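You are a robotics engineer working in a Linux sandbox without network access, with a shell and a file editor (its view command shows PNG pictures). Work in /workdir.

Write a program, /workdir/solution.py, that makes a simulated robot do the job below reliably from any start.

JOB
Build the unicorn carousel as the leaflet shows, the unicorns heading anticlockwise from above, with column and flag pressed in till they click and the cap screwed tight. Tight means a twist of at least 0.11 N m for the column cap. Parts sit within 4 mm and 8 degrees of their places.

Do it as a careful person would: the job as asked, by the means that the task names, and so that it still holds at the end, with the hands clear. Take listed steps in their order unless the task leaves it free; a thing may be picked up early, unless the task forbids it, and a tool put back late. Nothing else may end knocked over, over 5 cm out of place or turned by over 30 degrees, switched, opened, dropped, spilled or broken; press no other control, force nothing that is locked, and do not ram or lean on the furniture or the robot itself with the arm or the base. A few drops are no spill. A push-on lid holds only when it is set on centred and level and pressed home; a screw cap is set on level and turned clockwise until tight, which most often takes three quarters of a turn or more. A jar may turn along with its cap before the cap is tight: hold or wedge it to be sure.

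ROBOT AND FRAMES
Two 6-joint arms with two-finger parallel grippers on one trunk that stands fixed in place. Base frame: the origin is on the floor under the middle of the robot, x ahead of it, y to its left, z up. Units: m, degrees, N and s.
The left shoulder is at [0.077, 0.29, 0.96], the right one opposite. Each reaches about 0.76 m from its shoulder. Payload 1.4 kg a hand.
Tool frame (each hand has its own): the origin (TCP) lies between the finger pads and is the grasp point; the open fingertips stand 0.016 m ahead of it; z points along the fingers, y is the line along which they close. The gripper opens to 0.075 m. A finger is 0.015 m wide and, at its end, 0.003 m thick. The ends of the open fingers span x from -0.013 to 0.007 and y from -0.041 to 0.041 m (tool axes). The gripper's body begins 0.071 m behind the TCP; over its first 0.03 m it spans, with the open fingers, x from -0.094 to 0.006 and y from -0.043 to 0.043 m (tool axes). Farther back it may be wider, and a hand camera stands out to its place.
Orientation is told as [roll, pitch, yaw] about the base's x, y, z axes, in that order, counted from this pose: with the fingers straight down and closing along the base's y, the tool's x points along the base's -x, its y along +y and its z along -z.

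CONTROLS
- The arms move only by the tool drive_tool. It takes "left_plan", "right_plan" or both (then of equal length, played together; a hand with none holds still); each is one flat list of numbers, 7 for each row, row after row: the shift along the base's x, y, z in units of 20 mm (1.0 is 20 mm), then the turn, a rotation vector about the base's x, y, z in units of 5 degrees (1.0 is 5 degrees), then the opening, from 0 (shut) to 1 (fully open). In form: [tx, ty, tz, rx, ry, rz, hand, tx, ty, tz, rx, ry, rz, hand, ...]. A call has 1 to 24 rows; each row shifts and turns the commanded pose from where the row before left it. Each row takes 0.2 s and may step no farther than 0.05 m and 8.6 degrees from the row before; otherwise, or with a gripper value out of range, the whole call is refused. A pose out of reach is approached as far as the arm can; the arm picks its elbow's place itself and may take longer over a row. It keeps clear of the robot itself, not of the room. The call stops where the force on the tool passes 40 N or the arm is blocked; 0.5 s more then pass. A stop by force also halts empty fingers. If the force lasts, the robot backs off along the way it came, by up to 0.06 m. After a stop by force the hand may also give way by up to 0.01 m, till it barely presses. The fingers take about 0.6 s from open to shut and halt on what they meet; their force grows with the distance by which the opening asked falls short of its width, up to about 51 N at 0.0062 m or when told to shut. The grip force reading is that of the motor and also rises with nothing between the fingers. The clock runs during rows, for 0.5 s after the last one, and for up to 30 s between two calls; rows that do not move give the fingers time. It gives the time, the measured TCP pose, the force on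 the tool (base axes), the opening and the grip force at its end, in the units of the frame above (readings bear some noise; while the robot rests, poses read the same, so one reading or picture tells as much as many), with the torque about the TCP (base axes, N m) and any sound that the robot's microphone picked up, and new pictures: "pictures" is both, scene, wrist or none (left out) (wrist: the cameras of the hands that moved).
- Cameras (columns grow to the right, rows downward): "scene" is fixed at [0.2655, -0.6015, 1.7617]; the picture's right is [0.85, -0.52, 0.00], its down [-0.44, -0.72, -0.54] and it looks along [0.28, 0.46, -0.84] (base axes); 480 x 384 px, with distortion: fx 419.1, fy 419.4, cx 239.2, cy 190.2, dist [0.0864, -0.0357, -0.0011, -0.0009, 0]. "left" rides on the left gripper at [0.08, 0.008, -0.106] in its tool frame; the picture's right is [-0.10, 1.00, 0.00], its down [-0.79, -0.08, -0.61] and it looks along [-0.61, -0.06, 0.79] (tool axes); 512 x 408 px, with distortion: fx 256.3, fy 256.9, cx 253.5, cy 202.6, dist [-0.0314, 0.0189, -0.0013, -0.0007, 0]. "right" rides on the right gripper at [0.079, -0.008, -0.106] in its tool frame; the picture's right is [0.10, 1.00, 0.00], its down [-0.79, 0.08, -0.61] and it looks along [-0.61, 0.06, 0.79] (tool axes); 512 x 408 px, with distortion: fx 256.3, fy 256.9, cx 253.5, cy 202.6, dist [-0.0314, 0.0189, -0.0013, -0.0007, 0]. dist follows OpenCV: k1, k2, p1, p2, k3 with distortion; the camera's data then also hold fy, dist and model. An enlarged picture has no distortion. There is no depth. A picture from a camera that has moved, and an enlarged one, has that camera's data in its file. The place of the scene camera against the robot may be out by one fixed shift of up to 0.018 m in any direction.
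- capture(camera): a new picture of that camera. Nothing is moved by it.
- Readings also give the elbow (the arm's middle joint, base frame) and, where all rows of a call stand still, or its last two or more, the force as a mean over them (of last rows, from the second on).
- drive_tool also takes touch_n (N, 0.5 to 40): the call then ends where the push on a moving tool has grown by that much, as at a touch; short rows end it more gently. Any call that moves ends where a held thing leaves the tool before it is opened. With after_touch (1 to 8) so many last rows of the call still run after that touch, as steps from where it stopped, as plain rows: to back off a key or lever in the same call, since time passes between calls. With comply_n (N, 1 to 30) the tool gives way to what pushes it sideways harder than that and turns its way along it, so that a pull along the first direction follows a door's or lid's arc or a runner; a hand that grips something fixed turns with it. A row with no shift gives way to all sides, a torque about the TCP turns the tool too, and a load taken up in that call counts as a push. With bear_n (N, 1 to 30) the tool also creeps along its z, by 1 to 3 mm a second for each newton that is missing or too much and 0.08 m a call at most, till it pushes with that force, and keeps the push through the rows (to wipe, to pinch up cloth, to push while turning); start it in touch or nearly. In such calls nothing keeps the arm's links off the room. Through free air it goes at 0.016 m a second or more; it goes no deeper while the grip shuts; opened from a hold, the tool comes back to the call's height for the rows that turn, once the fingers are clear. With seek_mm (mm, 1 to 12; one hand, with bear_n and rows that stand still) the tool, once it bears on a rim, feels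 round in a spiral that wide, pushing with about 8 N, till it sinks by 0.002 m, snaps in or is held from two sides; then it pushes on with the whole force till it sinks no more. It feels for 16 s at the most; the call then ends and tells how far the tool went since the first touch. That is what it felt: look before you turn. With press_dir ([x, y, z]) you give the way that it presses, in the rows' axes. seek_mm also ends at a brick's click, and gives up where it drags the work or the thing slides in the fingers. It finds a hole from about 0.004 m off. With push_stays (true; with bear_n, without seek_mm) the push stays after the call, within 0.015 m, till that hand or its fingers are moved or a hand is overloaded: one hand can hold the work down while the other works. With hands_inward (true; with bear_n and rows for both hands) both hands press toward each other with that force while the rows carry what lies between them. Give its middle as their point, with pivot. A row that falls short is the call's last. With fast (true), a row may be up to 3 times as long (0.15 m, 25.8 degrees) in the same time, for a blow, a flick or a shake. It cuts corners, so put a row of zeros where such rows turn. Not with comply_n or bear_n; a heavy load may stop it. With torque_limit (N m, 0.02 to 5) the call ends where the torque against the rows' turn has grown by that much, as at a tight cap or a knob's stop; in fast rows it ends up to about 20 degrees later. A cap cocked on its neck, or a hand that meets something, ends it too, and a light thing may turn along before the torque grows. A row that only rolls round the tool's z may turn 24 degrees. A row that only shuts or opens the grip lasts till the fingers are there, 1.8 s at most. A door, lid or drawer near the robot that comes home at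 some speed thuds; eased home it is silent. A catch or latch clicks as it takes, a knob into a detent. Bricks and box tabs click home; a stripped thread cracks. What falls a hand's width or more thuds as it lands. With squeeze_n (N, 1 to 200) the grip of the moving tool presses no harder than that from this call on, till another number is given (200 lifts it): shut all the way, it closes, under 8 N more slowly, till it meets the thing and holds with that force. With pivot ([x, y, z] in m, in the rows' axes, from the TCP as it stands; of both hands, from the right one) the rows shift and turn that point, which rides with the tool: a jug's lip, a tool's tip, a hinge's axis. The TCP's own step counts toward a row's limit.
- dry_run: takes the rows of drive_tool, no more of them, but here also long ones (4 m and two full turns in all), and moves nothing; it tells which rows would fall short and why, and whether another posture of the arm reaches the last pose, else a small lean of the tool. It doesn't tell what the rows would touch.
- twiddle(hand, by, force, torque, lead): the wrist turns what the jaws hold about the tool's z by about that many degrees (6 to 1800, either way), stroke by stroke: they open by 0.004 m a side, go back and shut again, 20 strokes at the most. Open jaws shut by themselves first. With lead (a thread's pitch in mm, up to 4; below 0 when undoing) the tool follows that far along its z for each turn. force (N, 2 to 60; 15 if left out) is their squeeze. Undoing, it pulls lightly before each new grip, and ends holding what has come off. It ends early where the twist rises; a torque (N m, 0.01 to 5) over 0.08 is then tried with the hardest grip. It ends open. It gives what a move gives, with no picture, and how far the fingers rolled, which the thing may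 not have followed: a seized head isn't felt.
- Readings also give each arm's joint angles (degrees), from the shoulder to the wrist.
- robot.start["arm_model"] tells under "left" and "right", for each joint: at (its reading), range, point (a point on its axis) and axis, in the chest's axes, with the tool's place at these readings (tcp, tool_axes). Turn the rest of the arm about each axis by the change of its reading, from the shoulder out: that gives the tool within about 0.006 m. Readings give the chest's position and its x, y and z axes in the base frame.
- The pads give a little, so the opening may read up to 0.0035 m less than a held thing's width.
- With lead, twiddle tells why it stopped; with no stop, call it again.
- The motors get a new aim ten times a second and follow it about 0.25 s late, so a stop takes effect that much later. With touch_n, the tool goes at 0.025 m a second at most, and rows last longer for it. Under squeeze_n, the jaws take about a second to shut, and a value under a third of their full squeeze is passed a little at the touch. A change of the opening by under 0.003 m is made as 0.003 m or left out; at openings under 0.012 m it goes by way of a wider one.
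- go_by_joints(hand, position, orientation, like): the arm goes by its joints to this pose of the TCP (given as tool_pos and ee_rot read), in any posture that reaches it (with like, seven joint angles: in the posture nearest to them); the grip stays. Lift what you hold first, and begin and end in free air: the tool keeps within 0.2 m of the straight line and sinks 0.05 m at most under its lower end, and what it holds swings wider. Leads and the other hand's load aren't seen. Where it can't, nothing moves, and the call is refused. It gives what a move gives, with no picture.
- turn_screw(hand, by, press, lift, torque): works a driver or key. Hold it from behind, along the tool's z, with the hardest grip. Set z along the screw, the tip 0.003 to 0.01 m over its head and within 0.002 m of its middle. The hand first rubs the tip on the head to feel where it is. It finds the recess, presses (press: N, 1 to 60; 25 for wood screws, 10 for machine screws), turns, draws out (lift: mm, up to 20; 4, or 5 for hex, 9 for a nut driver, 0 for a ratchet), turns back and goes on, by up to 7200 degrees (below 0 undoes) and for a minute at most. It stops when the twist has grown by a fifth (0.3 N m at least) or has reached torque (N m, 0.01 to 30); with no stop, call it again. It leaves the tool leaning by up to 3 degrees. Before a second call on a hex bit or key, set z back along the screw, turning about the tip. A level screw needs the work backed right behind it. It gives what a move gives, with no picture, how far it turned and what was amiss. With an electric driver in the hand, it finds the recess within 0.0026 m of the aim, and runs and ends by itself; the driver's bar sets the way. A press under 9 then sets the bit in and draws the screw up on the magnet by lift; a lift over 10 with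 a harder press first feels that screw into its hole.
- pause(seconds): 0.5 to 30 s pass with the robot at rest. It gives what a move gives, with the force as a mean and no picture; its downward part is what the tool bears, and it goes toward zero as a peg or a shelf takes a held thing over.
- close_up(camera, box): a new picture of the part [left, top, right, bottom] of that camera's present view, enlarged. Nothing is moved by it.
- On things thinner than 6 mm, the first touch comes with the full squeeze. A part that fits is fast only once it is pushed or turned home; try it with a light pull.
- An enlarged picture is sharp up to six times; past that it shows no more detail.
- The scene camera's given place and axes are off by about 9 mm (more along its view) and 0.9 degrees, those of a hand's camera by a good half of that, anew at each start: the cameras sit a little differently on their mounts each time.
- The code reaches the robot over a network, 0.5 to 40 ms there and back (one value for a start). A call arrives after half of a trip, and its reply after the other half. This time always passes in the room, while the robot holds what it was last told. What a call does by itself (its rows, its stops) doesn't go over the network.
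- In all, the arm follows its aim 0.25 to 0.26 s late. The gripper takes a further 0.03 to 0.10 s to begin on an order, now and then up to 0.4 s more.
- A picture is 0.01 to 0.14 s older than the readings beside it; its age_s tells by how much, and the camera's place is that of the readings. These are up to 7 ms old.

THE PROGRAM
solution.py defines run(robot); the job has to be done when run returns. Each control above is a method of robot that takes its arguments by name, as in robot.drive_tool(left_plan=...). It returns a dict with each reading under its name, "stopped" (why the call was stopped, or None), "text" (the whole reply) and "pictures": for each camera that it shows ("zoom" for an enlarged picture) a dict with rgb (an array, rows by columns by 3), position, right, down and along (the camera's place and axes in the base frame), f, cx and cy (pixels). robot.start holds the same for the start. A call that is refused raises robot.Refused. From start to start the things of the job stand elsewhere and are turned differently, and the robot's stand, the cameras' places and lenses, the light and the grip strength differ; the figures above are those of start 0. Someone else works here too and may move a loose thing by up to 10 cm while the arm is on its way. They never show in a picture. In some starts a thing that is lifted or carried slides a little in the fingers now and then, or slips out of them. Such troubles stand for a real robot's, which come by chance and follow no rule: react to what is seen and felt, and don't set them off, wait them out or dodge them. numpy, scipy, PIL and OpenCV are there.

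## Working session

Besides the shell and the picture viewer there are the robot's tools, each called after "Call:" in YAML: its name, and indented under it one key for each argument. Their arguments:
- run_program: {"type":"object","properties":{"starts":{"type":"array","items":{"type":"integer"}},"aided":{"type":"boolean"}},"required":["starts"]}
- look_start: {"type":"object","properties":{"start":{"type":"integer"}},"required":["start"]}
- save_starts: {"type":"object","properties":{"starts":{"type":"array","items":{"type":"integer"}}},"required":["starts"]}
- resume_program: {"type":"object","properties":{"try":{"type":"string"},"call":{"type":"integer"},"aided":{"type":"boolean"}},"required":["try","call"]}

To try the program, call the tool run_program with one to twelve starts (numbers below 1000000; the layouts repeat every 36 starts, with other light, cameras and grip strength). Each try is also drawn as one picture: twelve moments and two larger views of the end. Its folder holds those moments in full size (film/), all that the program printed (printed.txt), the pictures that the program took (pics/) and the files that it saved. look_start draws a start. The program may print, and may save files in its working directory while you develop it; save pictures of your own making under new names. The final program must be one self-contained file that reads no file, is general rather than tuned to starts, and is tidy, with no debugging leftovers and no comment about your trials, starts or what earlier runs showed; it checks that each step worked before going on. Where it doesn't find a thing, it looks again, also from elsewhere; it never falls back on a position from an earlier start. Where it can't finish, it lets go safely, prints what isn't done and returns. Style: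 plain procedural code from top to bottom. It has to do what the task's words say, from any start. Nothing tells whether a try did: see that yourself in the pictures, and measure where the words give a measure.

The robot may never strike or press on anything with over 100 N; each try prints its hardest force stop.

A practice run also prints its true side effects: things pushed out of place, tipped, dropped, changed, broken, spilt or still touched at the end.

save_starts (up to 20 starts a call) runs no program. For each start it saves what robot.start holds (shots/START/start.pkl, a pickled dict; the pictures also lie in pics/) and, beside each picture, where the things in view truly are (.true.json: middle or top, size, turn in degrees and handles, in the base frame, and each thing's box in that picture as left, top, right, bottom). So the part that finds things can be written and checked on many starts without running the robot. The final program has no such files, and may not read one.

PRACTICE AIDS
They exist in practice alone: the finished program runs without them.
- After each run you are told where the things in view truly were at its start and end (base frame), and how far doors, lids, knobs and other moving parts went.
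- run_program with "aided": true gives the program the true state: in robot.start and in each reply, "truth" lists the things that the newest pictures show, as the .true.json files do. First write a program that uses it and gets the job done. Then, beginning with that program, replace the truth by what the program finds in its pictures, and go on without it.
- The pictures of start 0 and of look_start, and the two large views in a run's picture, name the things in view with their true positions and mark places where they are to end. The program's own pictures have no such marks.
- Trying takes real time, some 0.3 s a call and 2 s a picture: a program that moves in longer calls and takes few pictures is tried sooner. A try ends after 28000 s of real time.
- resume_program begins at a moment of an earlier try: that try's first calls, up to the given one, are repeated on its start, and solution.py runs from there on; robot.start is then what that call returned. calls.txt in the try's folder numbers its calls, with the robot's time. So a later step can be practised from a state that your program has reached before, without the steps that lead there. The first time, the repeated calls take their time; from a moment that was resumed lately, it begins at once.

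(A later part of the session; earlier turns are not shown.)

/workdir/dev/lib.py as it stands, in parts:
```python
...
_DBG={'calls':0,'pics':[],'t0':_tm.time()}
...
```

View /tmp/a.png

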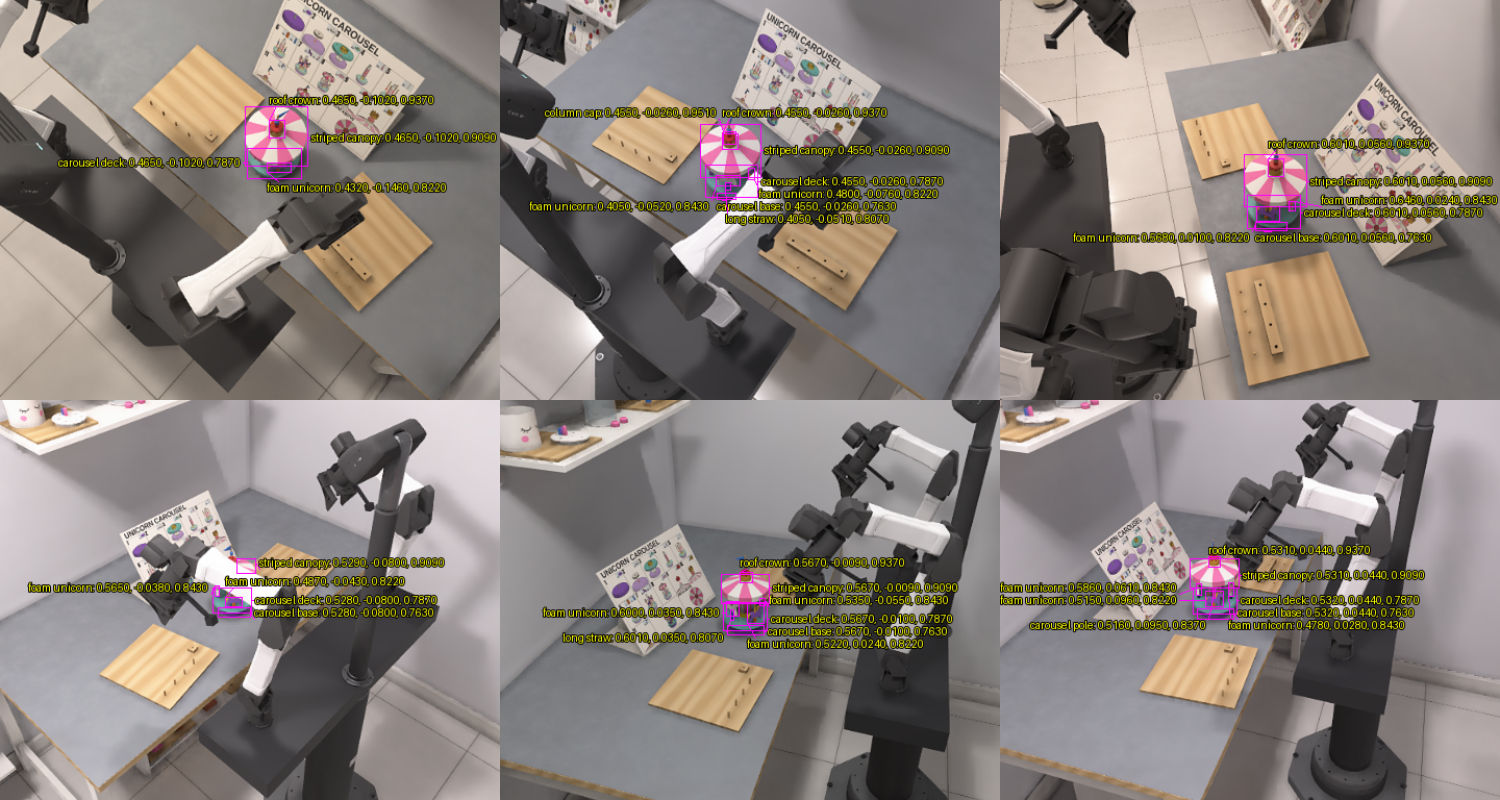

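```bash
cd /workdir; ./lg 079_start35 "settled|poles |aim |gap " 200 195 400 | cut -c1-200
```

```text
[195|449] watch seen 1.00 0.97 across 1.00 [-163.6  247.1   66.5]
[195|449] right [ 26.55  29.47 114.   -10.66  -0.37   0.77]
[197|449]   axle 0.61 0.87 [ 26 266] base [ 0.3 -0.8  0.6][-0.04 -0.   -0.  ] cam [0.4 0.7 1. ][-0.05 -0.09  0.15] deck 
[197|449] look deck [0.89 0.88] [350 344] [-1.1 -0.8 -0.1][-0.16 -0.23 -0.12]
[205|462]   axle 0.68 0.89 [ 24 226] base [-0.5  0.4 -0.4][-0.   -0.03 -0.  ] cam [-0.2  1.4  0.1][-0.   -0.03  0.12] deck 
[205|462] look deck [0.87 0.9 ] [344 342] [ 0. -0.  0.][ 0.01 -0.03 -0.03]
[208|464]   axle 0.70 0.89 [ 27 221] base [ 0.  -0.1 -0.3][ 0.   -0.02  0.  ] cam [-0.2  1.3  0.3][-0.04 -0.03  0.11] deck 
[208|464] look deck [0.9 0.9] [345 340] [0. 0. 0.][ 0.01 -0.01  0.01]
[209|466] plunge -2.7 [ 0.    0.68  0.   -0.   -0.    0.28] [-1.9  -1.3   1.   -0.02  0.    0.02]
[211|466]   axle 0.66 0.88 [ 31 207] base [ 0.2 -0.1 -0.4][-0.04 -0.04 -0.  ] cam [-0.1  1.2  0.3][-0.01 -0.02  0.13] deck 
[211|466] look deck [0.9 0.9] [350 337] [-0.  0. -0.][-0.01  0.   -0.05]
[211|466] engage [-0.54  0.21 -2.82] aimed [ 0.3 -0.1] landed [-0.4  0.4]
[212|468] lower 2 2.4 [0.1 0.6 2.4][-0.1  -0.2   0.03] [-1.1   0.    5.6  -0.13  0.16 -0.06]
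[214|468]   axle 0.21 0.75 [ 24 179] base [-1.2 -0.1 -2.2][-0.07 -0.07 -0.  ] cam [-1.6 -0.1 -0.5][ 0.23  0.05 -0.28] deck 
[214|468]   axle 0.21 0.77 [ 19 162] base [1.3 1.1 0.6][-0.13 -0.02 -0.  ] cam [-0.4  0.6  1.3][ 0.02 -0.03  0.01] deck 
[214|468] look deck [0.76 0.58] [341 346] [2.2 0.8 0.3][ 2.07 -4.64 -0.88]
[214|468] seat 2 [0.48 0.11 3.49]
[215|471] lower 4 2.9 [3.5 2.3 2.8][ 0.17 -0.81  0.21] [-6.3  -3.6   4.7   0.01 -0.1  -0.04]
[217|471]   axle 0.20 0.78 [ 10 161] base [1.7 0.7 0.5][-0.16  0.04  0.  ] cam [-2.5 -0.6  1.2][ 0.01  0.1  -0.51] deck 
[217|471] look deck [0.88 0.65] [340 344] [1.7 0.8 0.1][ 2.1  -4.36 -1.65]
[217|471] seat 4 [1.63 1.42 2.83]
[218|473] lower 6 2.4 [2.3 2.5 2.4][ 0.01 -0.22  0.27] [-7.9  -3.1   5.9   0.06 -0.17 -0.06]
[220|473]   axle 0.08 0.37 [ 15 152] base [-0.2 -3.8  0.4][ 0.27 -0.08  0.  ] cam [ 1.2  0.9 -1.3][0.05 0.19 0.31] deck 
[220|473]   axle 0.26 0.24 [  9 160] base [0.2 1.  0.4][-0.04  0.11  0.  ] cam [ 0.4 -1.  -0.1][-0.   -0.18 -0.05] deck 
[220|473]   axle 0.23 0.35 [ 16 150] base [-0.8 -6.   0.7][ 0.16 -0.05  0.  ] cam [ 0.9  0.1 -1.1][-0.02  0.14  0.17] deck 
[220|473]   axle 0.18 0.25 [  7 161] base [0.5 0.4 0.6][-0.04  0.14  0.  ] cam [ 0.6 -1.2  0. ][-0.03 -0.22 -0.03] deck 
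[220|473]   axle 0.00 0.77 [  0 162] base [ 5.4  2.3 -0.3][-0.13  0.01 -0.  ] cam [-2.4 -1.   0.6][ 0.05  0.09 -0.54] deck 
[220|473] look deck [0.66 0.37] [350 343] [1.9 0.9 0.2][ 1.97 -3.81 -2.31]
[220|473] seat 6 [0.67 2.53 2.12]
[224|477]   axle 0.21 0.81 [  9 125] base [1.2 0.9 2.3][-0.26 -0.09  0.  ] cam [-1.5 -0.8  2.8][-0.14  0.04 -0.35] deck 
[224|477] look deck [0.91 0.8 ] [403 402] [2.1 3.2 4.1][ 2.97 -4.71  1.15]
[224|477] ON share 0.85 colours 0.88 of 0.81 [2.1 3.2 4.1][ 2.97 -4.71  1.15]
[224|477] MISHAP the deck is not in its place
[232|494]   axle 0.44 0.47 [40 52] base [3.2 1.4 3.9][-0.06  0.16  0.  ] cam [ 0.9 -0.   1.3][ 0.24 -0.22 -0.18] deck 
[232|494]   axle 0.40 0.56 [38 54] base [0.3 0.4 0.3][-0.   -0.03  0.  ] cam [ 0.1  0.2 -0.2][-0.05  0.04 -0.01] deck 
[232|494]   axle 0.59 0.48 [36 46] base [5.2 2.5 1.3][-0.03  0.05  0.  ] cam [ 1.2 -0.1  0.9][ 0.16 -0.27 -0.27] deck 
[232|494]   axle 0.42 0.35 [38 55] base [0.3 0.5 0.4][-0.05 -0.02  0.  ] cam [-0.5 -0.1 -0.6][-0.14  0.15  0.09] deck 
[232|494]   axle 0.64 0.47 [32 45] base [6.  2.3 0.7][-0.01  0.02  0.  ] cam [ 1.4 -0.3  0.8][ 0.12 -0.3  -0.32] deck 
[232|494]   axle 0.49 0.75 [35 45] base [-0.   0.2 -0.6][-0.03 -0.02 -0.  ] cam [-1.2 -0.6 -0.9][-0.27  0.26  0.22] deck 
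[232|494]   axle 0.47 0.75 [35 47] base [ 0.1  0.1 -0.4][-0.01  0.    0.  ] cam [-1.1 -0.7 -0.7][-0.27  0.24  0.22] deck 
[232|494] look deck [0.93 0.9 ] [324 335] [-0.4  1.2  1.9][ 2.87 -5.09 -0.01]
[232|494] ON share 0.90 colours 0.98 of 0.98 [-0.4  1.2  1.9][ 2.87 -5.09 -0.01]
[232|494] saved w02
[232|494] saved s04
[232|494] PUT column real 304 MB 729
[232|494] shove left 16.0 [-74.1 -10.1 -15.9] [38.3  8.7  0. ] [ 0.6  -0.43 -0.68] [ 0.  0.  0. 21. 30.] [-28.45  52.63  92.46 -11.83   5.79 -11.95]
[246|536] recognise column share 0.85 colours 0.48 [608.4 -10.9 762.7] lean 90.8 moved 107.0
[246|536] plan column right 8.4
[252|555] take column right share 0.69 colours 0.47 [ 3.5 -2.4 -1. ][-0.33  0.36 -1.66]
[257|566]   width 41.0 15.6 [-2.2 -1.  -2. ][0.02 0.11 0.51]
[257|566] drawn out 49.3
[257|566] MISHAP a straight move is out of reach
[258|568] other first
[259|576] MISHAP there is no clear way for the right arm
[260|584] MISHAP there is no clear way for the right arm
[271|621]   axle 0.78 0.73 [327 386] base [-5.2 -1.6 -1.2][ 0.11 -0.28  0.01] cam [-0.5  0.2 -0.8][ 0.19  0.02 -0.03] deck [0.21 0.06]
[271|621]   spin found 7 [50. 49. 19. -4.]
[276|632] recognise column share 0.50 colours 0.21 [358.4 -89.9 790.1] lean 179.7 moved 129.7
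[284|653] board pole board 0.85 0.00 [ 99  54 193] [-0.2 -0.3 -0.3][ 0.12 -0.08 -0.05]
[284|653] board unicorn board 0.83 0.00 [35 71 56] [ 2.6  0.5 -0.2][-0.01 -0.   -0.39]
[288|662] recognise column share 0.46 colours 0.20 [358.3 -88.4 785.3] lean 179.4 moved 111.5
[293|676] recognise column share 0.28 colours -0.54 [225.6 196.4 821.6] lean 2.6 moved 13.2
[297|687] recognise column share 0.41 colours -0.44 [211.  203.8 765.5] lean 176.3 moved 105.3
[337|783] recognise column share 0.17 colours -1.00 [ 250.1 -619.6  760.7] lean 91.4 moved 3.2
[346|809] recognise column share 0.12 colours -0.12 [485.3 610.  777.9] lean 101.7 moved 39.1
[351|823] recognise column share 0.42 colours 0.36 [359.  -87.6 786.8] lean 178.5 moved 112.9
[351|823] MISHAP the column is not to be found
[356|834]   axle 0.88 0.89 [363 320] base [-0.1 -0.9  0. ][ 0.03 -0.05 -0.  ] cam [ 0.2 -0.2 -0.1][-0.13 -0.04 -0.05] deck [-0.01 -0.08]
[360|841] recognise column share 0.49 colours 0.08 [367.7 -95.7 774.6] lean 179.9 moved 113.6
[366|854] board pole board 0.75 0.00 [108 112   0] [-0.9 -0.6 -0.4][-0.03 -0.16 -0.26]
[366|854] board unicorn board 0.82 0.00 [65 66 74] [ 1.8  0.1 -0.3][-0.1   0.04 -0.42]
[370|863] recognise column share 0.49 colours 0.23 [360.5 -86.9 784.9] lean 176.9 moved 114.8
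[376|878] recognise column share 0.49 colours -0.09 [355.5 -78.1 774.9] lean 177.2 moved 114.1
[381|889] recognise column share 0.55 colours 0.14 [358.4 -89.5 794.2] lean 178.7 moved 133.8
[381|889] plan column right 2.6
[384|898] take column right share 0.44 colours 0.36 [0.4 1.4 1.3][0.54 1.23 0.01]
[384|898] MISHAP the column is not where it was
[388|906]   axle 0.89 0.86 [362 316] base [ 0.5 -0.5  0.3][ 0.04 -0.04  0.  ] cam [0.2 0.2 0.3][ 0.03 -0.07  0.04] deck [-0.05 -0.13]
[392|914] recognise column share 0.61 colours 0.06 [358.3 -89.7 804.6] lean 179.9 moved 10.5
[398|928] board pole board 0.80 0.00 [97 16 61] [-0.9 -1.2 -0.1][ 0.04 -0.06  0.06]
[398|928] board unicorn board 0.76 0.00 [82 56 50] [1.3 0.3 0. ][ 0.01  0.06 -0.23]
```

```bash
cd /workdir; grep -E "heading|line up|nudge" runs/079_start67/log.txt | cut -c1-170
```

```text
[1078|1959] heading purple unicorn share 0.71 [144 134 129 191] [ 0.   0.  -0.5][ 0.36 -0.9   4.95]
[1078|1959] heading white unicorn share 0.78 [ 58 135 186 118] [ 0.5  0.  -0.2][0.57 0.43 0.84]
[1078|1959] heading purple unicorn share 0.74 [25 33 35 36] [ 0.1 -0.1 -0.3][-1.32  0.78 -6.22]
[1078|1959] heading white unicorn share 0.72 [146  62  65 107] [ 0.3 -0.   0.2][ 0.45 -0.69 -0.08]
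[1078|1959] line up purple unicorn 2.6 90.0 [2.86 2.71 2.97  inf  inf  inf  inf 2.88 2.56 2.7  2.86 3.04]
[1103|2039] heading purple unicorn share 0.72 [ 35  61 154  27] [ 0.1  0.  -0.5][0.24 0.5  5.  ]
[1103|2039] heading white unicorn share 0.72 [ 77 123  43  82] [ 0.3 -0.1 -0.5][-0.09  0.24  0.25]
[1103|2039] heading purple unicorn share 0.69 [152 175  33 144] [ 0.3 -0.7 -0.3][-0.51 -0.37 -4.48]
[1103|2039] heading white unicorn share 0.76 [152  89 160 157] [ 0.5 -0.4 -0.1][ 0.2  -0.72 -0.15]
[1199|2215] heading purple unicorn share 0.70 [ 36 116 132 162] [ 0.2 -0.1 -0.5][-0.3   0.32  4.19]
[1199|2215] heading white unicorn share 0.62 [65 29 35 77] [ 0.3  0.1 -0. ][-2.46  2.6  -1.08]
[1199|2215] heading purple unicorn share 0.68 [161 111  94  22] [ 0.2 -0.1 -0.2][ 0.42  0.06 -5.54]
[1199|2215] heading white unicorn share 0.75 [158 204 186 121] [ 0.2 -0.   0.1][ 0.47 -0.24 -0.25]
[1199|2215] line up purple unicorn 0.1 0.0 [0.06]
[1204|2239] nudge left share 0.67 [ 2.  -1.3 -1.4][ 0.38 -0.25  0.4 ]
[1207|2247]   nudged [-0.7  0.1 -0. ][ 0.38 -0.39 -0.83] [-0.9  -0.4  -0.8   0.01  0.03 -0.03]
[1222|2280] heading purple unicorn share 0.74 [ 32  19  56 163] [ 0.2  0.  -0.4][0.06 0.15 5.48]
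[1222|2280] heading white unicorn share 0.73 [ 89 139  47  82] [-0.  -0.2 -0.3][ 1.83 -0.61  0.49]
[1222|2280] heading purple unicorn share 0.75 [148 151 135  51] [-0.1 -0.4 -0.3][-2.81 -1.11 25.24]
[1222|2280] heading white unicorn share 0.74 [140  70 185 116] [ 0.5 -0.1 -0. ][-0.12 -0.4   0.09]
[1222|2280] line up purple unicorn 0.1 0.0 [0.08]
[1228|2310] nudge left share 0.69 [-0.9 -1.4 -0.8][-1.06 -0.02 -0.27]
[1231|2318]   nudged [-0.   0.7  0.1][0.45 0.32 0.33] [ 2.1  -0.9  -1.    0.01  0.04  0.03]
[1245|2351] heading purple unicorn share 0.71 [ 50 146 156  43] [ 0.   0.1 -0.4][0.05 0.07 5.53]
[1245|2351] heading white unicorn share 0.70 [109  42  62  66] [ 0.1 -0.3 -0.2][ 1.47 -0.83  0.69]
[1245|2351] heading purple unicorn share 0.71 [166  98  18 119] [ 0.  -0.3 -0.1][ -2.44  -0.15 -14.04]
[1245|2351] heading white unicorn share 0.74 [118 194 153 157] [ 0.4 -0.1  0.1][0.35 0.02 0.35]
[1245|2351] line up purple unicorn 0.1 0.0 [0.06]
[1250|2376] nudge left share 0.54 [ 1.3 -0.1 -2.3][-1.16 -0.3   0.22]
[1253|2384]   nudged [1.1 0.  0.5][ 0.21  0.16 -0.01] [-2.4  -0.4   0.9   0.    0.05  0.04]
[1265|2412] heading purple unicorn share 0.71 [ 37  55 140  49] [ 0.  -0.1 -0.4][-0.42  0.78  5.29]
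[1265|2412] heading white unicorn share 0.73 [ 36 103  54  46] [-0.  -0.4 -0.1][ 0.43 -0.51  0.14]
[1265|2412] heading purple unicorn share 0.71 [144 145  41 142] [ 0.2 -0.7 -0.2][-2.21 -2.2  26.27]
[1265|2412] heading white unicorn share 0.75 [158  90 156 177] [ 0.6 -0.3 -0.1][ 0.3   0.24 -0.02]
[1265|2412] line up purple unicorn 0.1 0.0 [0.08]
[1270|2440] nudge left share 0.69 [-1.1 -1.9 -0.8][ 0.2  -0.42 -0.5 ]
[1271|2444]   nudged [-0.3 -0.3 -0.6][0.77 0.41 0.56] [-3.2   1.    3.5  -0.01  0.02 -0.1 ]
[1283|2472] heading purple unicorn share 0.74 [ 24 136 151  50] [-0.  -0.  -0.4][0.04 0.45 5.12]
[1283|2472] heading white unicorn share 0.72 [83 53 64 34] [ 0.  -0.  -0.1][ 1.12 -0.54  0.83]
[1283|2472] heading purple unicorn share 0.65 [128  74  19 111] [-0.  -0.3 -0.1][ -1.31  -0.17 -21.46]
[1283|2472] heading white unicorn share 0.76 [133 154 138 178] [0.4 0.  0.1][ 0.14 -0.06 -0.01]
[1283|2472] line up purple unicorn 0.1 0.0 [0.06]
[1288|2500] nudge left share 0.66 [-1.   1.6 -1. ][-0.   -0.77  0.58]
[1291|2507]   nudged [-0.1 -0.3 -0.1][ 0.52 -1.46 -0.83] [-0.9   0.   -0.7   0.05 -0.02  0.09]
[1304|2537] heading purple unicorn share 0.72 [ 43  89 182 104] [ 0.2 -0.1 -0.5][-0.45 -0.03  4.98]
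[1304|2537] heading white unicorn share 0.72 [127  27 104  26] [ 0.  -0.1 -0.1][0.35 0.34 0.09]
[1304|2537] heading purple unicorn share 0.72 [179 112  67 106] [-0.2 -0.5 -0.2][-2.86  0.18 -0.89]
[1304|2537] heading white unicorn share 0.72 [ 84 194 118 196] [ 0.2 -0.3 -0. ][ 0.12 -0.41 -0.96]
```

```bash
cd /workdir; for f in $(grep -l "nudged" runs/*/log.txt); do echo "== $f"; grep -E "heading|line up|nudge" $f | awk '/heading/{n=split($0,a,/[][]/); split(a[n-1],b," "); s=s" "b[3]; next} {if(s!="")print "   yaws"s; s=""; print substr($0,1,120)} END{print "   yaws"s}'; done | head -90; sed -n '/^COAT/,/^$/p;/^FINGER/,/^$/p' src/*.py | head -40; grep -n "unicorn" src/45_parts.py | head -20
```

```text
== runs/067_start10/log.txt
   yaws 2.8 0.73 2.13 -29.31
[1238|2428] line up white unicorn 0.0 0.0 [3.84 2.91 2.56 2.48 2.23 0.05 2.23 2.38 2.92 4.48  inf  inf]
[1242|2453] nudge right share 0.57 [ 1.9  0.4 -1.2][-0.07  0.89 -0.28]
[1245|2460]   nudged [-0.4 -0.1  0. ][-1.38  0.18  0.86] [-1.2  -2.1   0.    0.04  0.03  0.01]
   yaws 2.97 1.72 2.76 -13.46
[1260|2498] line up white unicorn 0.1 0.0 [3.74 2.87 2.54 2.45 2.21 0.06 2.21 2.4  2.89 4.3   inf  inf]
[1263|2520] nudge right share 0.60 [ 1.1  2.4 -1.5][-0.19  0.5   0.38]
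[1265|2526]   nudged [-0.1  0.  -0.1][-0.39  0.37  0.47] [-1.    0.5   1.    0.   -0.05 -0.07]
   yaws 2.96 1.42 0.83 -2.27 3.1 1.32 1.8 -2.97
== runs/068_start13/log.txt
   yaws 6.72 2.52 -0.73 2.16
[1024|2054] line up purple unicorn 0.1 0.0 [2.89 2.72 2.6  2.55 2.21 0.09 2.81  inf  inf 5.83 3.25 3.04]
[1027|2074] nudge right share 0.69 [ 0.   2.4 -0.1][-0.32  0.71 -0.24]
[1030|2083]   nudged [0.9 0.1 1.7][-0.95  0.3   0.59] [-4.4   0.3   0.9   0.06  0.08  0.  ]
   yaws 1.51 2.77 -1.03 1.62 1.38 1.77 -0.56 2.89
== runs/068_start17/log.txt
   yaws 16.7 2.49 0.33 1.24
[1194|2404] line up purple unicorn 0.1 0.0 [2.87 2.7  2.54 2.38 2.21 0.06 2.68  inf  inf  inf 3.96 3.26]
[1198|2430] nudge right share 0.61 [ 1.2  0.2 -1. ][ 0.23  0.21 -0.  ]
[1201|2438]   nudged [ 0.2 -0.  -0. ][ 0.19  0.03 -0.05] [-1.3   0.   -0.6   0.01 -0.07  0.01]
   yaws 3.85 2.1 -0.42 1.97 3.85 2.79 0.73 1.17
== runs/073_start48/log.txt
   yaws -1.79 0.28 -2.33 7.58
[1528|2827] line up white unicorn 2.5 90.0 [2.89 2.7  2.82 3.75  inf  inf 3.87 2.7  2.54 2.79 2.92 3.04]
   yaws -1.78 0.7 -2.66 6.14
[1550|2899] line up white unicorn 0.0 0.0 [3.86  inf  inf 4.18 2.58 0.04 2.22 2.44 2.53 2.71 2.87 3.26]
[1555|2926] nudge left share 0.48 [-0.6  1.   0.6][ 0.96 -1.77 -0.51]
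[1558|2933]   nudged [ 2.5 -0.5  0.1][-0.44 -0.06  0.9 ] [-0.8  -0.9   0.7   0.01 -0.09 -0.02]
   yaws -2.77 0.86 -3.41 -6.96
[1571|2963] line up white unicorn 0.0 0.0 [3.81  inf  inf 4.5  2.6  0.05 2.27 2.44 2.53 2.73 2.87 3.27]
[1575|2987] nudge left share 0.31 [ 1.4 -0.6  1. ][-0.8  -0.67 -1.57]
[1578|2995]   nudged [ 2.9 -1.   1.2][-0.53 -0.63 -0.02] [0.8  0.6  1.   0.03 0.04 0.03]
   yaws -2.28 1.3 -2.14 0.1 -2.88 0.16 -2.14 -0.35
== runs/074_start20/log.txt
   yaws -0.51 4.42 3.72 1.75 -0.3 5.27 3.58 1.5
[1042|1987] line up white unicorn 0.0 0.0 [0.05]
[1045|2009] nudge right share 0.70 [0.4 0.5 0. ][ 0.19 -0.41  0.22]
[1048|2018]   nudged [ 0.2 -0.4 -0.1][ 1.52  0.41 -1.18] [-0.1  -1.5  -1.2   0.06  0.    0.07]
   yaws -0.83 3.93 3.82 2.33
== runs/074_start24/log.txt
   yaws 4.67 0.87 0.99 5.84
[1009|1862] line up white unicorn 2.6 -90.0 [3.06 2.94 2.55 2.64 3.93  inf  inf 3.26 2.77 2.7  2.86 3.04]
   yaws 4.63 1.64 1.72 6.23
[1031|1936] line up white unicorn 0.0 0.0 [2.87 2.7  2.53 2.57 2.41 0.04 2.48 4.01  inf  inf 3.77 3.29]
[1034|1958] nudge right share 0.67 [ 2.4  0.2 -0.6][ 0.13 -0.23 -0.35]
[1037|1966]   nudged [-0.4  0.1 -0.1][ 0.05  0.45 -0.89] [ 2.4   0.3   0.    0.   -0.03  0.  ]
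   yaws 4.83 0.47 1.37 1.55 5.47 0.96 1.58 1.93
[1166|2190] line up purple unicorn 0.0 0.0 [0.03]
[1170|2213] nudge left share 0.66 [-0.9 -0.3  0.2][-0.36  0.85 -0.28]
[1172|2217]   nudged [-0.8 -0.3  0.2][-1.31  0.27  0.66] [-0.1   1.    0.6   0.08  0.1  -0.09]
   yaws 3.01 0.34 1.8 2.4
== runs/079_start67/log.txt
   yaws 4.95 0.84 -6.22 -0.08
[1078|1959] line up purple unicorn 2.6 90.0 [2.86 2.71 2.97  inf  inf  inf  inf 2.88 2.56 2.7  2.86 3.04]
   yaws 5. 0.25 -4.48 -0.15 4.19 -1.08 -5.54 -0.25
[1199|2215] line up purple unicorn 0.1 0.0 [0.06]
[1204|2239] nudge left share 0.67 [ 2.  -1.3 -1.4][ 0.38 -0.25  0.4 ]
[1207|2247]   nudged [-0.7  0.1 -0. ][ 0.38 -0.39 -0.83] [-0.9  -0.4  -0.8   0.01  0.03 -0.03]
   yaws 5.48 0.49 25.24 0.09
[1222|2280] line up purple unicorn 0.1 0.0 [0.08]
[1228|2310] nudge left share 0.69 [-0.9 -1.4 -0.8][-1.06 -0.02 -0.27]
[1231|2318]   nudged [-0.   0.7  0.1][0.45 0.32 0.33] [ 2.1  -0.9  -1.    0.01  0.04  0.03]
   yaws 5.53 0.69 -14.04 0.35
[1245|2351] line up purple unicorn 0.1 0.0 [0.06]
[1250|2376] nudge left share 0.54 [ 1.3 -0.1 -2.3][-1.16 -0.3   0.22]
[1253|2384]   nudged [1.1 0.  0.5][ 0.21  0.16 -0.01] [-2.4  -0.4   0.9   0.    0.05  0.04]
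   yaws 5.29 0.14 26.27 -0.02
[1265|2412] line up purple unicorn 0.1 0.0 [0.08]
[1270|2440] nudge left share 0.69 [-1.1 -1.9 -0.8][ 0.2  -0.42 -0.5 ]
[1271|2444]   nudged [-0.3 -0.3 -0.6][0.77 0.41 0.56] [-3.2   1.    3.5  -0.01  0.02 -0.1 ]
   yaws 5.12 0.83 -21.46 -0.01
[1283|2472] line up purple unicorn 0.1 0.0 [0.06]
[1288|2500] nudge left share 0.66 [-1.   1.6 -1. ][-0.   -0.77  0.58]
[1291|2507]   nudged [-0.1 -0.3 -0.1][ 0.52 -1.46 -0.83] [-0.9   0.   -0.7   0.05 -0.02  0.09]
   yaws 4.98 0.09 -0.89 -0.96
COAT = np.r_[lattice((-16, -5, 6, 17), (-3, 3), (18, 29)), [(-23, 0, 4), (22, 0, 4), (27, 0, 42)]]
HAIR = [(-26, 0, 25), (-28, 0, 18), (9, 0, 44), (12, 0, 50)]
SLAB = plank((-140, -135, 0), (140, 135, BOARD))
UNSEEN = box((160, -900, 700), (1200, 900, 880))

FINGER = joined(*[balls((front, half, z), (back, half, z), radius) for z, front, back, half, radius
                  in [(13.5, 4.5, -4.5, 1.5, 2.5), (8, 4, -10, 2, 3), (1, 3, -17, 2.5, 4),
                      (-8, 2, -26, 3.5, 5), (-19, 1, -37, 5.5, 6.5), (-31, -1, -49, 8, 9),
                      (-45, -3, -64, 10, 11), (-60, -4, -84, 12, 13)]],
                balls((3, 9, -26), (3, 22, -63), 5.5))["balls"]
PALM = joined(balls((-4, -28, -76), (-4, 28, -76), 11),
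              *[balls((-2, y, -76), (-86, y, -76), 9) for y in (-36, 36)],
              *[balls((-14, y, -86), (-76, y, -84), 17) for y in (-28, 0, 28)],
              balls((-44, 0, -110), (-44, 0, -180), 31), balls((-5, 0, -113), (60, 0, -115), 10),
              balls((87, 0, -115), (87, 0, -115), 24))["balls"]
IN_VIEW = 2 * len(FINGER) + 33
LINK_BALLS = [(3, joined(balls((0, 0, 0), (0, 0, 0), 42), balls((-70, 0, 74), (-50, 0, 74), 38))),
              (2, joined(balls((-60, 0, 60), (-60, 0, 220), 38))),
              (1, joined(balls((0, 0, 135), (0, 0, 264), 48)))]
ARM_SOLIDS = [(6, joined(box((-96, -62, -98), (8, 62, -30)), box((-50, -48, -30), (8, 48, 17)),
                         rod(31, -200, -95, (-44, 0)), box((-20, -8, -122), (70, 8, -106)),
                         rod(24, -135, -95, (87, 0)))),
              (3, joined(box((-100, -35, -38), (38, 35, 108)))),
              (2, joined(box((-95, -36, -40), (30, 36, 80)), rod(36, 60, 245, (-60, 0)))),
              (1, joined(rod(45, -40, 300)))]

19:def unicorn_shape(*paints):
70:    "purple unicorn": unicorn_shape(painted("purple", COAT)),
71:    "white unicorn": unicorn_shape(painted("pink", HAIR), painted("white", COAT)),
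73:    "fallen unicorn": joined(unicorn_shape(), box((-45, -25, 34), (45, 25, 60))),
110:    "unicorn board": joined(
143:         "purple unicorn": (11.7, 14, 32, 1.5, (0, 180)),
144:         "white unicorn": (11.7, 14, 32, 1.5, (0, 180)),
145:         "fallen unicorn": (60, 12, 26, 5, (90, 270)),
153:STRAWS, UNICORNS = ("short straw", "long straw"), ("purple unicorn", "white unicorn")
166:        "purple unicorn": Fit(17.9, 85.5, 110.5, 124, 13.5, ()),
167:        "white unicorn": Fit(38.5, 85.5, 110.5, 124, 13.5, ()),
176:             "purple unicorn": (0.4, (2, 2, 5)), "white unicorn": (0.4, (2, 2, 5))}
```

```bash
cd /workdir; grep -E "recognise column|room |plan column|take column" runs/079_start35/log.txt | cut -c1-160 | head -30; grep -n -A3 '"carousel"' src/4*.py | head; sed -n 54,62p src/45_parts.py; ls runs/079_start35/*.pkl; cat > dev/u10.py <<'E'
from lib import *
import lib, glob, pickle
from lib import _DBG
_DBG['draw']=0;_DBG['looks']=0
import inspect
print(inspect.getsource(load_world))
E
./py u10.py
```

```text
[107|251] recognise column share 0.78 colours 0.49 [629.3  13.3 761.5] lean 90.8 moved 21.2
[150|367] room canopy 0.3
[150|367] room cap 0.4
[150|367] room crown 1.5
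[150|367] room flag 0.8
[150|367] room long straw 0.2
[150|367] room short straw 0.3
[150|367] room long straw 0.2
[150|367] room short straw 0.2
[246|536] recognise column share 0.85 colours 0.48 [608.4 -10.9 762.7] lean 90.8 moved 107.0
[246|536] plan column right 8.4
[252|555] take column right share 0.69 colours 0.47 [ 3.5 -2.4 -1. ][-0.33  0.36 -1.66]
[276|632] recognise column share 0.50 colours 0.21 [358.4 -89.9 790.1] lean 179.7 moved 129.7
[288|662] recognise column share 0.46 colours 0.20 [358.3 -88.4 785.3] lean 179.4 moved 111.5
[293|676] recognise column share 0.28 colours -0.54 [225.6 196.4 821.6] lean 2.6 moved 13.2
[297|687] recognise column share 0.41 colours -0.44 [211.  203.8 765.5] lean 176.3 moved 105.3
[337|783] recognise column share 0.17 colours -1.00 [ 250.1 -619.6  760.7] lean 91.4 moved 3.2
[346|809] recognise column share 0.12 colours -0.12 [485.3 610.  777.9] lean 101.7 moved 39.1
[351|823] recognise column share 0.42 colours 0.36 [359.  -87.6 786.8] lean 178.5 moved 112.9
[360|841] recognise column share 0.49 colours 0.08 [367.7 -95.7 774.6] lean 179.9 moved 113.6
[370|863] recognise column share 0.49 colours 0.23 [360.5 -86.9 784.9] lean 176.9 moved 114.8
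[376|878] recognise column share 0.49 colours -0.09 [355.5 -78.1 774.9] lean 177.2 moved 114.1
[381|889] recognise column share 0.55 colours 0.14 [358.4 -89.5 794.2] lean 178.7 moved 133.8
[381|889] plan column right 2.6
[384|898] take column right share 0.44 colours 0.36 [0.4 1.4 1.3][0.54 1.23 0.01]
[392|914] recognise column share 0.61 colours 0.06 [358.3 -89.7 804.6] lean 179.9 moved 10.5
[403|940] recognise column share 0.48 colours -0.02 [372.  -78.8 777.5] lean 180.0 moved 115.2
[409|954] recognise column share 0.38 colours 0.00 [495.9 -56.  752.9] lean 93.6 moved 107.7
[414|969] recognise column share 0.67 colours 0.09 [350.3 -97.5 779. ] lean 171.8 moved 176.1
[455|1066] recognise column share 0.48 colours 0.17 [358.7 -86.9 787.3] lean 178.6 moved 115.8
src/45_parts.py:125:    "carousel": joined(rod(80, 0, 165), rod(22, 165, 225)),
src/45_parts.py-126-    "unknown": joined(UNSEEN, box((680, -330, 700), (1200, 330, 1020))),
src/45_parts.py-127-    "unknown parts": joined(UNSEEN),
src/45_parts.py-128-}
        painted("teal", circle(72, 3), circle(72, 13)), rests=[0]),
    "hole": joined(lathe([(4, 15, 0), (3.1, 15)], hides=False), rod(4, 3, 15)),
    "column": joined(
        lathe([(0, 0), (21, 0, 0), (22.1, 4.7), (22.1, 108.5), (17.7, 121, 0), (13.5, 128, 0),
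               (16.7, 129.6), (12.9, 130, 0), (12.9, 159), (0, 159)]),
        rod(22.2, 0, 115), rod(18, 115, 131), rod(13.5, 131, 159),
        balls((0, 0, 22), (0, 0, 105), 23), hoop(17, 5, 5), balls((0, 0, 130), (0, 0, 146), 15),
        painted("pink", *[circle(19, z, 8) for z in (7, 40, 73, 106)]),
        rests=(0, 90), yaws=(0, 180)),
runs/079_start35/end.pkl
runs/079_start35/s01.pkl
runs/079_start35/s02.pkl
runs/079_start35/s03.pkl
runs/079_start35/s04.pkl
runs/079_start35/s05.pkl
runs/079_start35/s06.pkl
runs/079_start35/s07.pkl
runs/079_start35/s08.pkl
runs/079_start35/s09.pkl
runs/079_start35/s10.pkl
runs/079_start35/s11.pkl
runs/079_start35/s12.pkl
runs/079_start35/s13.pkl
runs/079_start35/s14.pkl
runs/079_start35/s15.pkl
runs/079_start35/w01.pkl
runs/079_start35/w02.pkl
runs/079_start35/w03.pkl
runs/079_start35/w04.pkl
runs/079_start35/w05.pkl
runs/079_start35/w06.pkl
runs/079_start35/w07.pkl
runs/079_start35/w08.pkl
runs/079_start35/w09.pkl
runs/079_start35/w10.pkl
runs/079_start35/w11.pkl
runs/079_start35/w12.pkl
runs/079_start35/w13.pkl
runs/079_start35/w14.pkl
runs/079_start35/w15.pkl
runs/079_start35/w16.pkl
runs/079_start35/w17.pkl
runs/079_start35/w18.pkl
runs/079_start35/w19.pkl
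def load_world(path,robot=None):
    D=load(path);WORLD.update(D['extra']);WORLD['arms']=D['arms'];WORLD['things']=D['things']
    if things_of('room'):
        things_of('room')[0]['kind']='stand';new_thing('walls',shift(*things_of('base')[0]['pose'][:2,3],TABLE))
    for t in D['things']: t['shape']=SHAPES[t['kind']];t.setdefault('lean',np.eye(4));t.setdefault('squash',np.eye(4))
    things_of('base')[0].setdefault('home',shift(*things_of('base')[0]['pose'][:2,3],TABLE))
    if 'middle' not in D['extra']: WORLD['middle']=things_of('base')[0]['pose'][:2,3];WORLD['clicked']=any(t['placed'] for t in things_of('column'))
    for a in D['arms']: a.setdefault('lost',False)
    if robot: WORLD['robot']=robot;take_readings(robot.start)
    return D
```

```bash
cd /workdir; sed -n '/^def variants/,/^def follow_boards/p' src/70_search.py; ./lg 079_start35 "settled|poles |aim |gap |axle|board" 200 400 504 | cut -c1-160 | head -40
```

```text
def variants(thing, pose):
    """The pose turned in the ways that the thing's colours cannot tell apart."""
    centre = shift(*carry(pose, thing["shape"]["paint"][0][1].mean(0)))
    return [centre @ turn(Z, yaw * DEG) @ inv(centre) @ pose
            for yaw in thing["shape"].get("yaws", [0])]


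def refine(thing, pictures, guesses, doubt=4 * MM, spread=(15, 10), lead=0.0):
    """Fit the outline from each guess and keep the best; gives the share of it that fits.

    The first guess has a lead over the others.
    """
    if thing["shape"].get("level"):
        spread = (20, 20, 1), (0.3, 0.3, 10)
    cameras, found = [picture["pose"] for picture in pictures], []
    draw, _DBG["draw"] = _DBG.get("draw"), 0  #D
    for thing["pose"] in guesses:
        fit(pictures, [([thing], doubt)],
            [near(thing, *spread)] + [near(picture, 0.8, 0.15) for picture in pictures])
        share = share_of([thing])
        found.append((share + 0.4 * colour_share(pictures, thing) + lead * (not found),
                      thing["pose"], thing["match"], thing["points"]))
        for picture, camera in zip(pictures, cameras):
            picture["pose"] = camera
    _, thing["pose"], thing["match"], thing["points"] = max(found, key=lambda option: option[0])
    _DBG["draw"] = draw; fitted(pictures, [thing], None)  #D
    return share_of([thing])


def refit(thing, pictures, doubt=4 * MM, spread=(15, 10)):
    """Fit a thing that may have come to lean a little; a pole is also tried along its length."""
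    shape = thing["shape"]
    foot = shape["corners"][carry(thing["pose"], shape["corners"])[:, 2].argmin()]
    share = refine(thing, pictures, tipped(thing["pose"], foot, 4, 12), doubt, spread, 0.1)
    if thing["kind"] != "pole":
        return share
    lowest = min(ground_gap(shape, thing["pose"]), 0) - 5 * MM
    guesses = [pose for pose in thing["pose"] @ shift(z=np.r_[0:55:9, -9:-55:-9] * MM)
               if ground_gap(shape, pose) > lowest]
    return refine(thing, pictures, guesses, 2 * MM, spread, 0.03)


def is_over(board, points):
    return (abs(carry(inv(board), points)[..., :2]) < [0.139, 0.134]).all(-1)


def ground_under(points):
    """The height of the table, the board or the carousel's top below each point."""
    heights = np.full(np.shape(points)[:-1], TABLE)
    for board in things_of("pole board", "unicorn board"):
        heights[is_over(board["pose"], points)] += BOARD * MM
    for thing in things_of("base") + [deck for deck in things_of("deck") if deck["placed"]]:
        solid = thing["shape"]["solids"][0]
        over = norm((points - thing["pose"][:3, 3])[..., :2], axis=-1) < solid[6]
        heights[over] = thing["pose"][2, 3] + 2 * solid[5]
    return heights


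def ground_gap(shape, pose):
    """How high the lowest point of a shape is above what is under it."""
    corners, middle = carry(pose, shape["corners"]), carry(pose, shape["middle"])
    gap = (corners[:, 2] - ground_under(corners + 4 * MM * unit(middle - corners))).min()
    return gap if gap > -4 * MM else corners[:, 2].min() - ground_under(middle[None])[0]


def lay_down(thing, pictures):
    """Move a loose thing along the line of sight till it rests on the table or on a board."""
    gap = ground_gap(thing["shape"], thing["pose"])
    flat = abs(wrapped(lean(thing["pose"]), 90 * DEG)) < 3 * DEG or thing["kind"] == "flag"
    if -8 * MM < gap < (5 * MM if flat else 0):
        sight = unit(sum(unit(picture["pose"][:3, 3] - middle_of(thing)) for picture in pictures))
        step = sight * sight[2] / (sight[2] ** 2 + 0.2)       # a level view tells no distance
        thing["pose"] = shift(-gap * step[0], -gap * step[1], -gap) @ thing["pose"]
    say("gap", mm(gap))  #D


def colour_share(pictures, thing):
    """Of a thing's coloured points that nothing else hides, the share that shows its colour."""
    others, hits = [one for one in all_but(thing) if one["sure"]], [0]
    for picture, (colour, local) in itertools.product(pictures, thing["shape"]["paint"]):
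        points, eye = carry(thing["pose"], local), picture["pose"][:3, 3]
        seen = ~(hidden_by_balls(picture["hands"], points, eye)
                 | hidden_by_things(others, points, eye))
        shown = sample(np.float32(coloured(picture, colour, 0.1)), pixels(picture, points)[None])
        hits.extend(shown[0, seen])
    return np.mean(hits)


def recognise(thing, pictures):
    """Find a thing's exact pose in close pictures; tells whether it is there."""
    looked(pictures, pictures[0]["arm"], thing, "recognise", 0)  #D
    maps, before = evidence(pictures, thing), thing["pose"]
    share = refit(thing, pictures) if thing["sure"] else 0
    for _ in range(2):
        if share < 0.77:
            guesses = [variant for pose in search(thing, pictures, maps)
                       for variant in variants(thing, pose)]
            refine(thing, pictures, guesses + [thing["pose"]])
            share = refit(thing, pictures)
    if thing["kind"] == "column":                         # its clear neck may be at the other end
        reverse = thing["pose"] @ shift(z=112.7 * MM) @ turn(X, np.pi)
        share = refine(thing, pictures, [thing["pose"], reverse], 2 * MM)
    colours = support(pictures, maps, thing["shape"], thing["pose"][None]).mean()
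    say("recognise", thing["kind"], f"share {share:.2f} colours {colours:.2f}", mm(middle_of(thing)), f"lean {lean(thing['pose']) / DEG:.1f} moved {norm(difference(thing['pose'], before)[:3]) / MM:.1f}")  #D
    thing["sure"] = (share > (0.4 if colours > 0.9 else 0.5) and colours > 0.1
                     or share > 0.75 and colour_share(pictures, thing) > 0.3)
    if thing["kind"] == "pole":                           # many an edge looks like half a pole
        thing["sure"] &= share > 0.76 and ground_gap(thing["shape"], thing["pose"]) < 15 * MM
    if thing["sure"]:
        lay_down(thing, pictures)
    else:
        thing["pose"] = before
    return thing["sure"]


def nearer_arm(point):
    return min(WORLD["arms"], key=lambda arm: norm(arm["stand"][:3, 3] - point))


def views_of(thing, margin=0.015):
    """Pictures of a thing from two sides."""
    centre, radius = middle_of(thing), thing["shape"]["radius"]
    arm = min(WORLD["arms"], key=lambda arm: bool(arm["held"]) + norm(arm["stand"][:3, 3] - centre))
    park(other(arm))
    _DBG["tag"] = (thing["kind"], _DBG["calls"], thing["pose"].copy())  #D
    corners = thing["shape"]["corners"]
    points = centre + 0.8 * (carry(thing["pose"], RANDOM.choice(corners, 24)) - centre)
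    postures = viewpoints(arm, centre, radius + margin, (0.17 + radius, 0.36 + radius), (25, 85))
    return [snap(arm, centre, radius + margin)
            for _ in tour(arm, postures, points, all_but(thing), 2, 0.3 + radius)]


def survey(arms, xs, ys, count):
    """Pictures of a part of the table; each arm takes those of its own side."""
    pictures = []
    _DBG["tag"] = None  #D
    for arm in arms:
        park(other(arm))
        points = lattice(xs, ys, [TABLE + 0.01])
        points = points[(points[:, 1] * arm["sign"] > -0.1) | (len(arms) == 1)]
        postures = viewpoints(arm, points, 0.1, (0.3, 0.5), (35, 90))
        pictures += [snap(arm) for _ in tour(arm, postures, points, WORLD["things"], count, 0.42)]
    return pictures


def survey_table():
    x, y = WORLD["middle"]
    xs, ys = x + np.arange(-0.2, 0.32, 0.05), y + np.arange(-0.56, 0.55, 0.05)
    return survey(WORLD["arms"], xs, ys, 7)


def is_there(thing):
    try:
        return recognise(thing, views_of(thing))
    except NoWay:
        return False


def spot(thing, pictures):
    """Look closely at the likeliest places of a thing in these pictures, till it is found."""
    decoys, before = [], thing["pose"]
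    for _ in range(3):
        for pose in search(thing, pictures, evidence(pictures, thing, decoys))[:1]:
            thing.update(pose=pose, sure=False)
            if is_there(thing):
                return True
            decoys.append(dict(thing))
            thing["pose"] = before
    return False


def follow_boards(pictures, thing):
[403|940] recognise column share 0.48 colours -0.02 [372.  -78.8 777.5] lean 180.0 moved 115.2
[409|954] recognise column share 0.38 colours 0.00 [495.9 -56.  752.9] lean 93.6 moved 107.7
[414|969] recognise column share 0.67 colours 0.09 [350.3 -97.5 779. ] lean 171.8 moved 176.1
[455|1066] recognise column share 0.48 colours 0.17 [358.7 -86.9 787.3] lean 178.6 moved 115.8
[460|1078] recognise column share 0.51 colours 0.23 [358.1 -89.5 794.9] lean 179.6 moved 132.7
[460|1078] plan column right 2.2
[463|1086] take column right share 0.48 colours 0.36 [-0.2  2.1  2.8][-0.44  0.47  0.  ]
[466|1094]   width 40.0 16.3 [ 0.7 -0.  -0.1][ 0.29 -0.22 -0.19]
[476|1116] recognise column share 0.84 colours 0.47 [366.3 -75.5 762.2] lean 90.9 moved 21.3
[476|1116] plan column right 1.7
[480|1127] take column right share 0.78 colours 0.58 [ 1.  -0.8  1.8][ 1.38 -1.74  0.04]
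[484|1136]   width 40.0 16.2 [-0.1  0.   0.4][ 0.67 -0.31 -0.36]
[488|1151] watch seen 1.00 1.00 across 0.99 [-183.5  129.5  135.2]
[488|1151] right [ 21.08  24.39 108.09   1.01 -18.03 -15.01]
[490|1151]   stripes 0.32 0.41 0.51 0.53 0.63 0.78 0.77 0.75 0.45 [ 4.8  2.5 -0.6][ 0.67 -1.72 17.18]
[490|1151] look column [0.72 0.86] [320 224] [0.7 0.5 0.1][-0.12 -0.26 -0.26]
[496|1160]   stripes 0.42 0.52 0.56 0.78 0.79 0.77 0.53 0.48 0.41 [-0.3 -0.8 -0. ][0.04 0.17 0.29]
[496|1160] look column [0.76 0.82] [328 238] [0.2 0.7 0. ][-0.01 -0.05 -0.16]
[497|1163] plunge -2.6 [ 0.    0.71  0.   -0.    0.    0.  ] [-1.6  -0.5   1.4  -0.04 -0.06 -0.02]
[499|1163]   stripes 0.46 0.52 0.58 0.80 0.81 0.79 0.52 0.44 0.38 [-0.4 -0.8 -0.2][0.06 0.08 0.25]
[499|1163] look column [0.76 0.84] [328 243] [0.5 0.8 0.2][-0.07 -0.07 -0.27]
[499|1163] engage [ 0.45  0.89 -2.41] aimed [-0.4  0.1] landed [-1.   0.2]
[500|1166] plunge -3.1 [ 0.    0.06  0.03 -0.    0.    0.  ] [-0.9  -1.1   1.6   0.   -0.01 -0.05]
[502|1166]   stripes 0.48 0.50 0.58 0.80 0.81 0.79 0.52 0.44 0.39 [-0.5 -0.8 -0.2][0.1  0.07 0.19]
[502|1166] look column [0.75 0.85] [328 243] [0.5 0.8 0.2][-0.07 -0.1  -0.18]
[502|1166] engage [ 0.53  1.05 -3.12] aimed [-0.4  0.1] landed [-1.2  0.2]
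[503|1169] lower 1.5 1.6 [ 0.1 -0.8  1.6][ 0.11  0.1  -0.2 ] [-1.6  -1.    5.1  -0.08  0.15  0.06]
[504|1172] EVENT right ['heard: snap']
[504|1172] press 17.5 0 True [-4.1  -1.7   3.    0.05 -0.13 -0.03]
```

```bash
cd /workdir; cat dev/u6.py | head -30; ls runs/079_start35/looks | tr '\n' ' ' | cut -c1-900; ./py u6.py 079_start35:276,381,460
```

```text
import sys,os
from lib import *
from lib import _DBG
import lib
_DBG['draw']=0;_DBG['looks']=0;lib.say=print
ims=[]
for a in sys.argv[1:]:
    r,ns=a.split(':')
    for n in ns.split(','):
        P,arm,thing,spread,span=load_look(f'/workdir/runs/{r}/looks/{int(n):04d}.pkl')
        p=P[0]
        ims.append(overlay(p,[thing],1,n))
        print(refit(thing,P,5*MM,(2.5,3)),colour_share(P,thing))
        ims.append(overlay(p,[thing],1,n))
grid(ims,4,.8)
0096.pkl 0102.pkl 0107.pkl 0114.pkl 0121.pkl 0126.pkl 0130.pkl 0135.pkl 0141.pkl 0146.pkl 0150.pkl 0154.pkl 0163.pkl 0168.pkl 0171.pkl 0174.pkl 0177.pkl 0180.pkl 0184.pkl 0188.pkl 0197.pkl 0205.pkl 0208.pkl 0211.pkl 0214.pkl 0217.pkl 0220.pkl 0224.pkl 0232.pkl 0246.pkl 0252.pkl 0276.pkl 0288.pkl 0293.pkl 0297.pkl 0337.pkl 0346.pkl 0351.pkl 0360.pkl 0370.pkl 0376.pkl 0381.pkl 0384.pkl 0392.pkl 0403.pkl 0409.pkl 0414.pkl 0455.pkl 0460.pkl 0463.pkl 0476.pkl 0480.pkl 0490.pkl 0496.pkl 0499.pkl 0502.pkl 0506.pkl 0510.pkl 0515.pkl 0523.pkl 0527.pkl 0531.pkl 0534.pkl 0537.pkl 0541.pkl 0545.pkl 0555.pkl 0562.pkl 0565.pkl 0568.pkl 0572.pkl 0576.pkl 0584.pkl 0592.pkl 0595.pkl 0598.pkl 0601.pkl 0604.pkl 0611.pkl 0614.pkl 0617.pkl 0620.pkl 0626.pkl 0629.pkl 0632.pkl 0635.pkl 0638.pkl 0642.pkl 0654.pkl 0664.pkl 0669.pkl 0673.pkl 0676.pkl 0679.pkl 0682.pkl 0685.pkl 0689.pkl 0694.pkl 0703.pkl 0707.pkl 
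0.2934272300469484 0.23795072115384616
0.3855721393034826 0.35706129807692305
0.4641025641025641 0.40401141826923076
```

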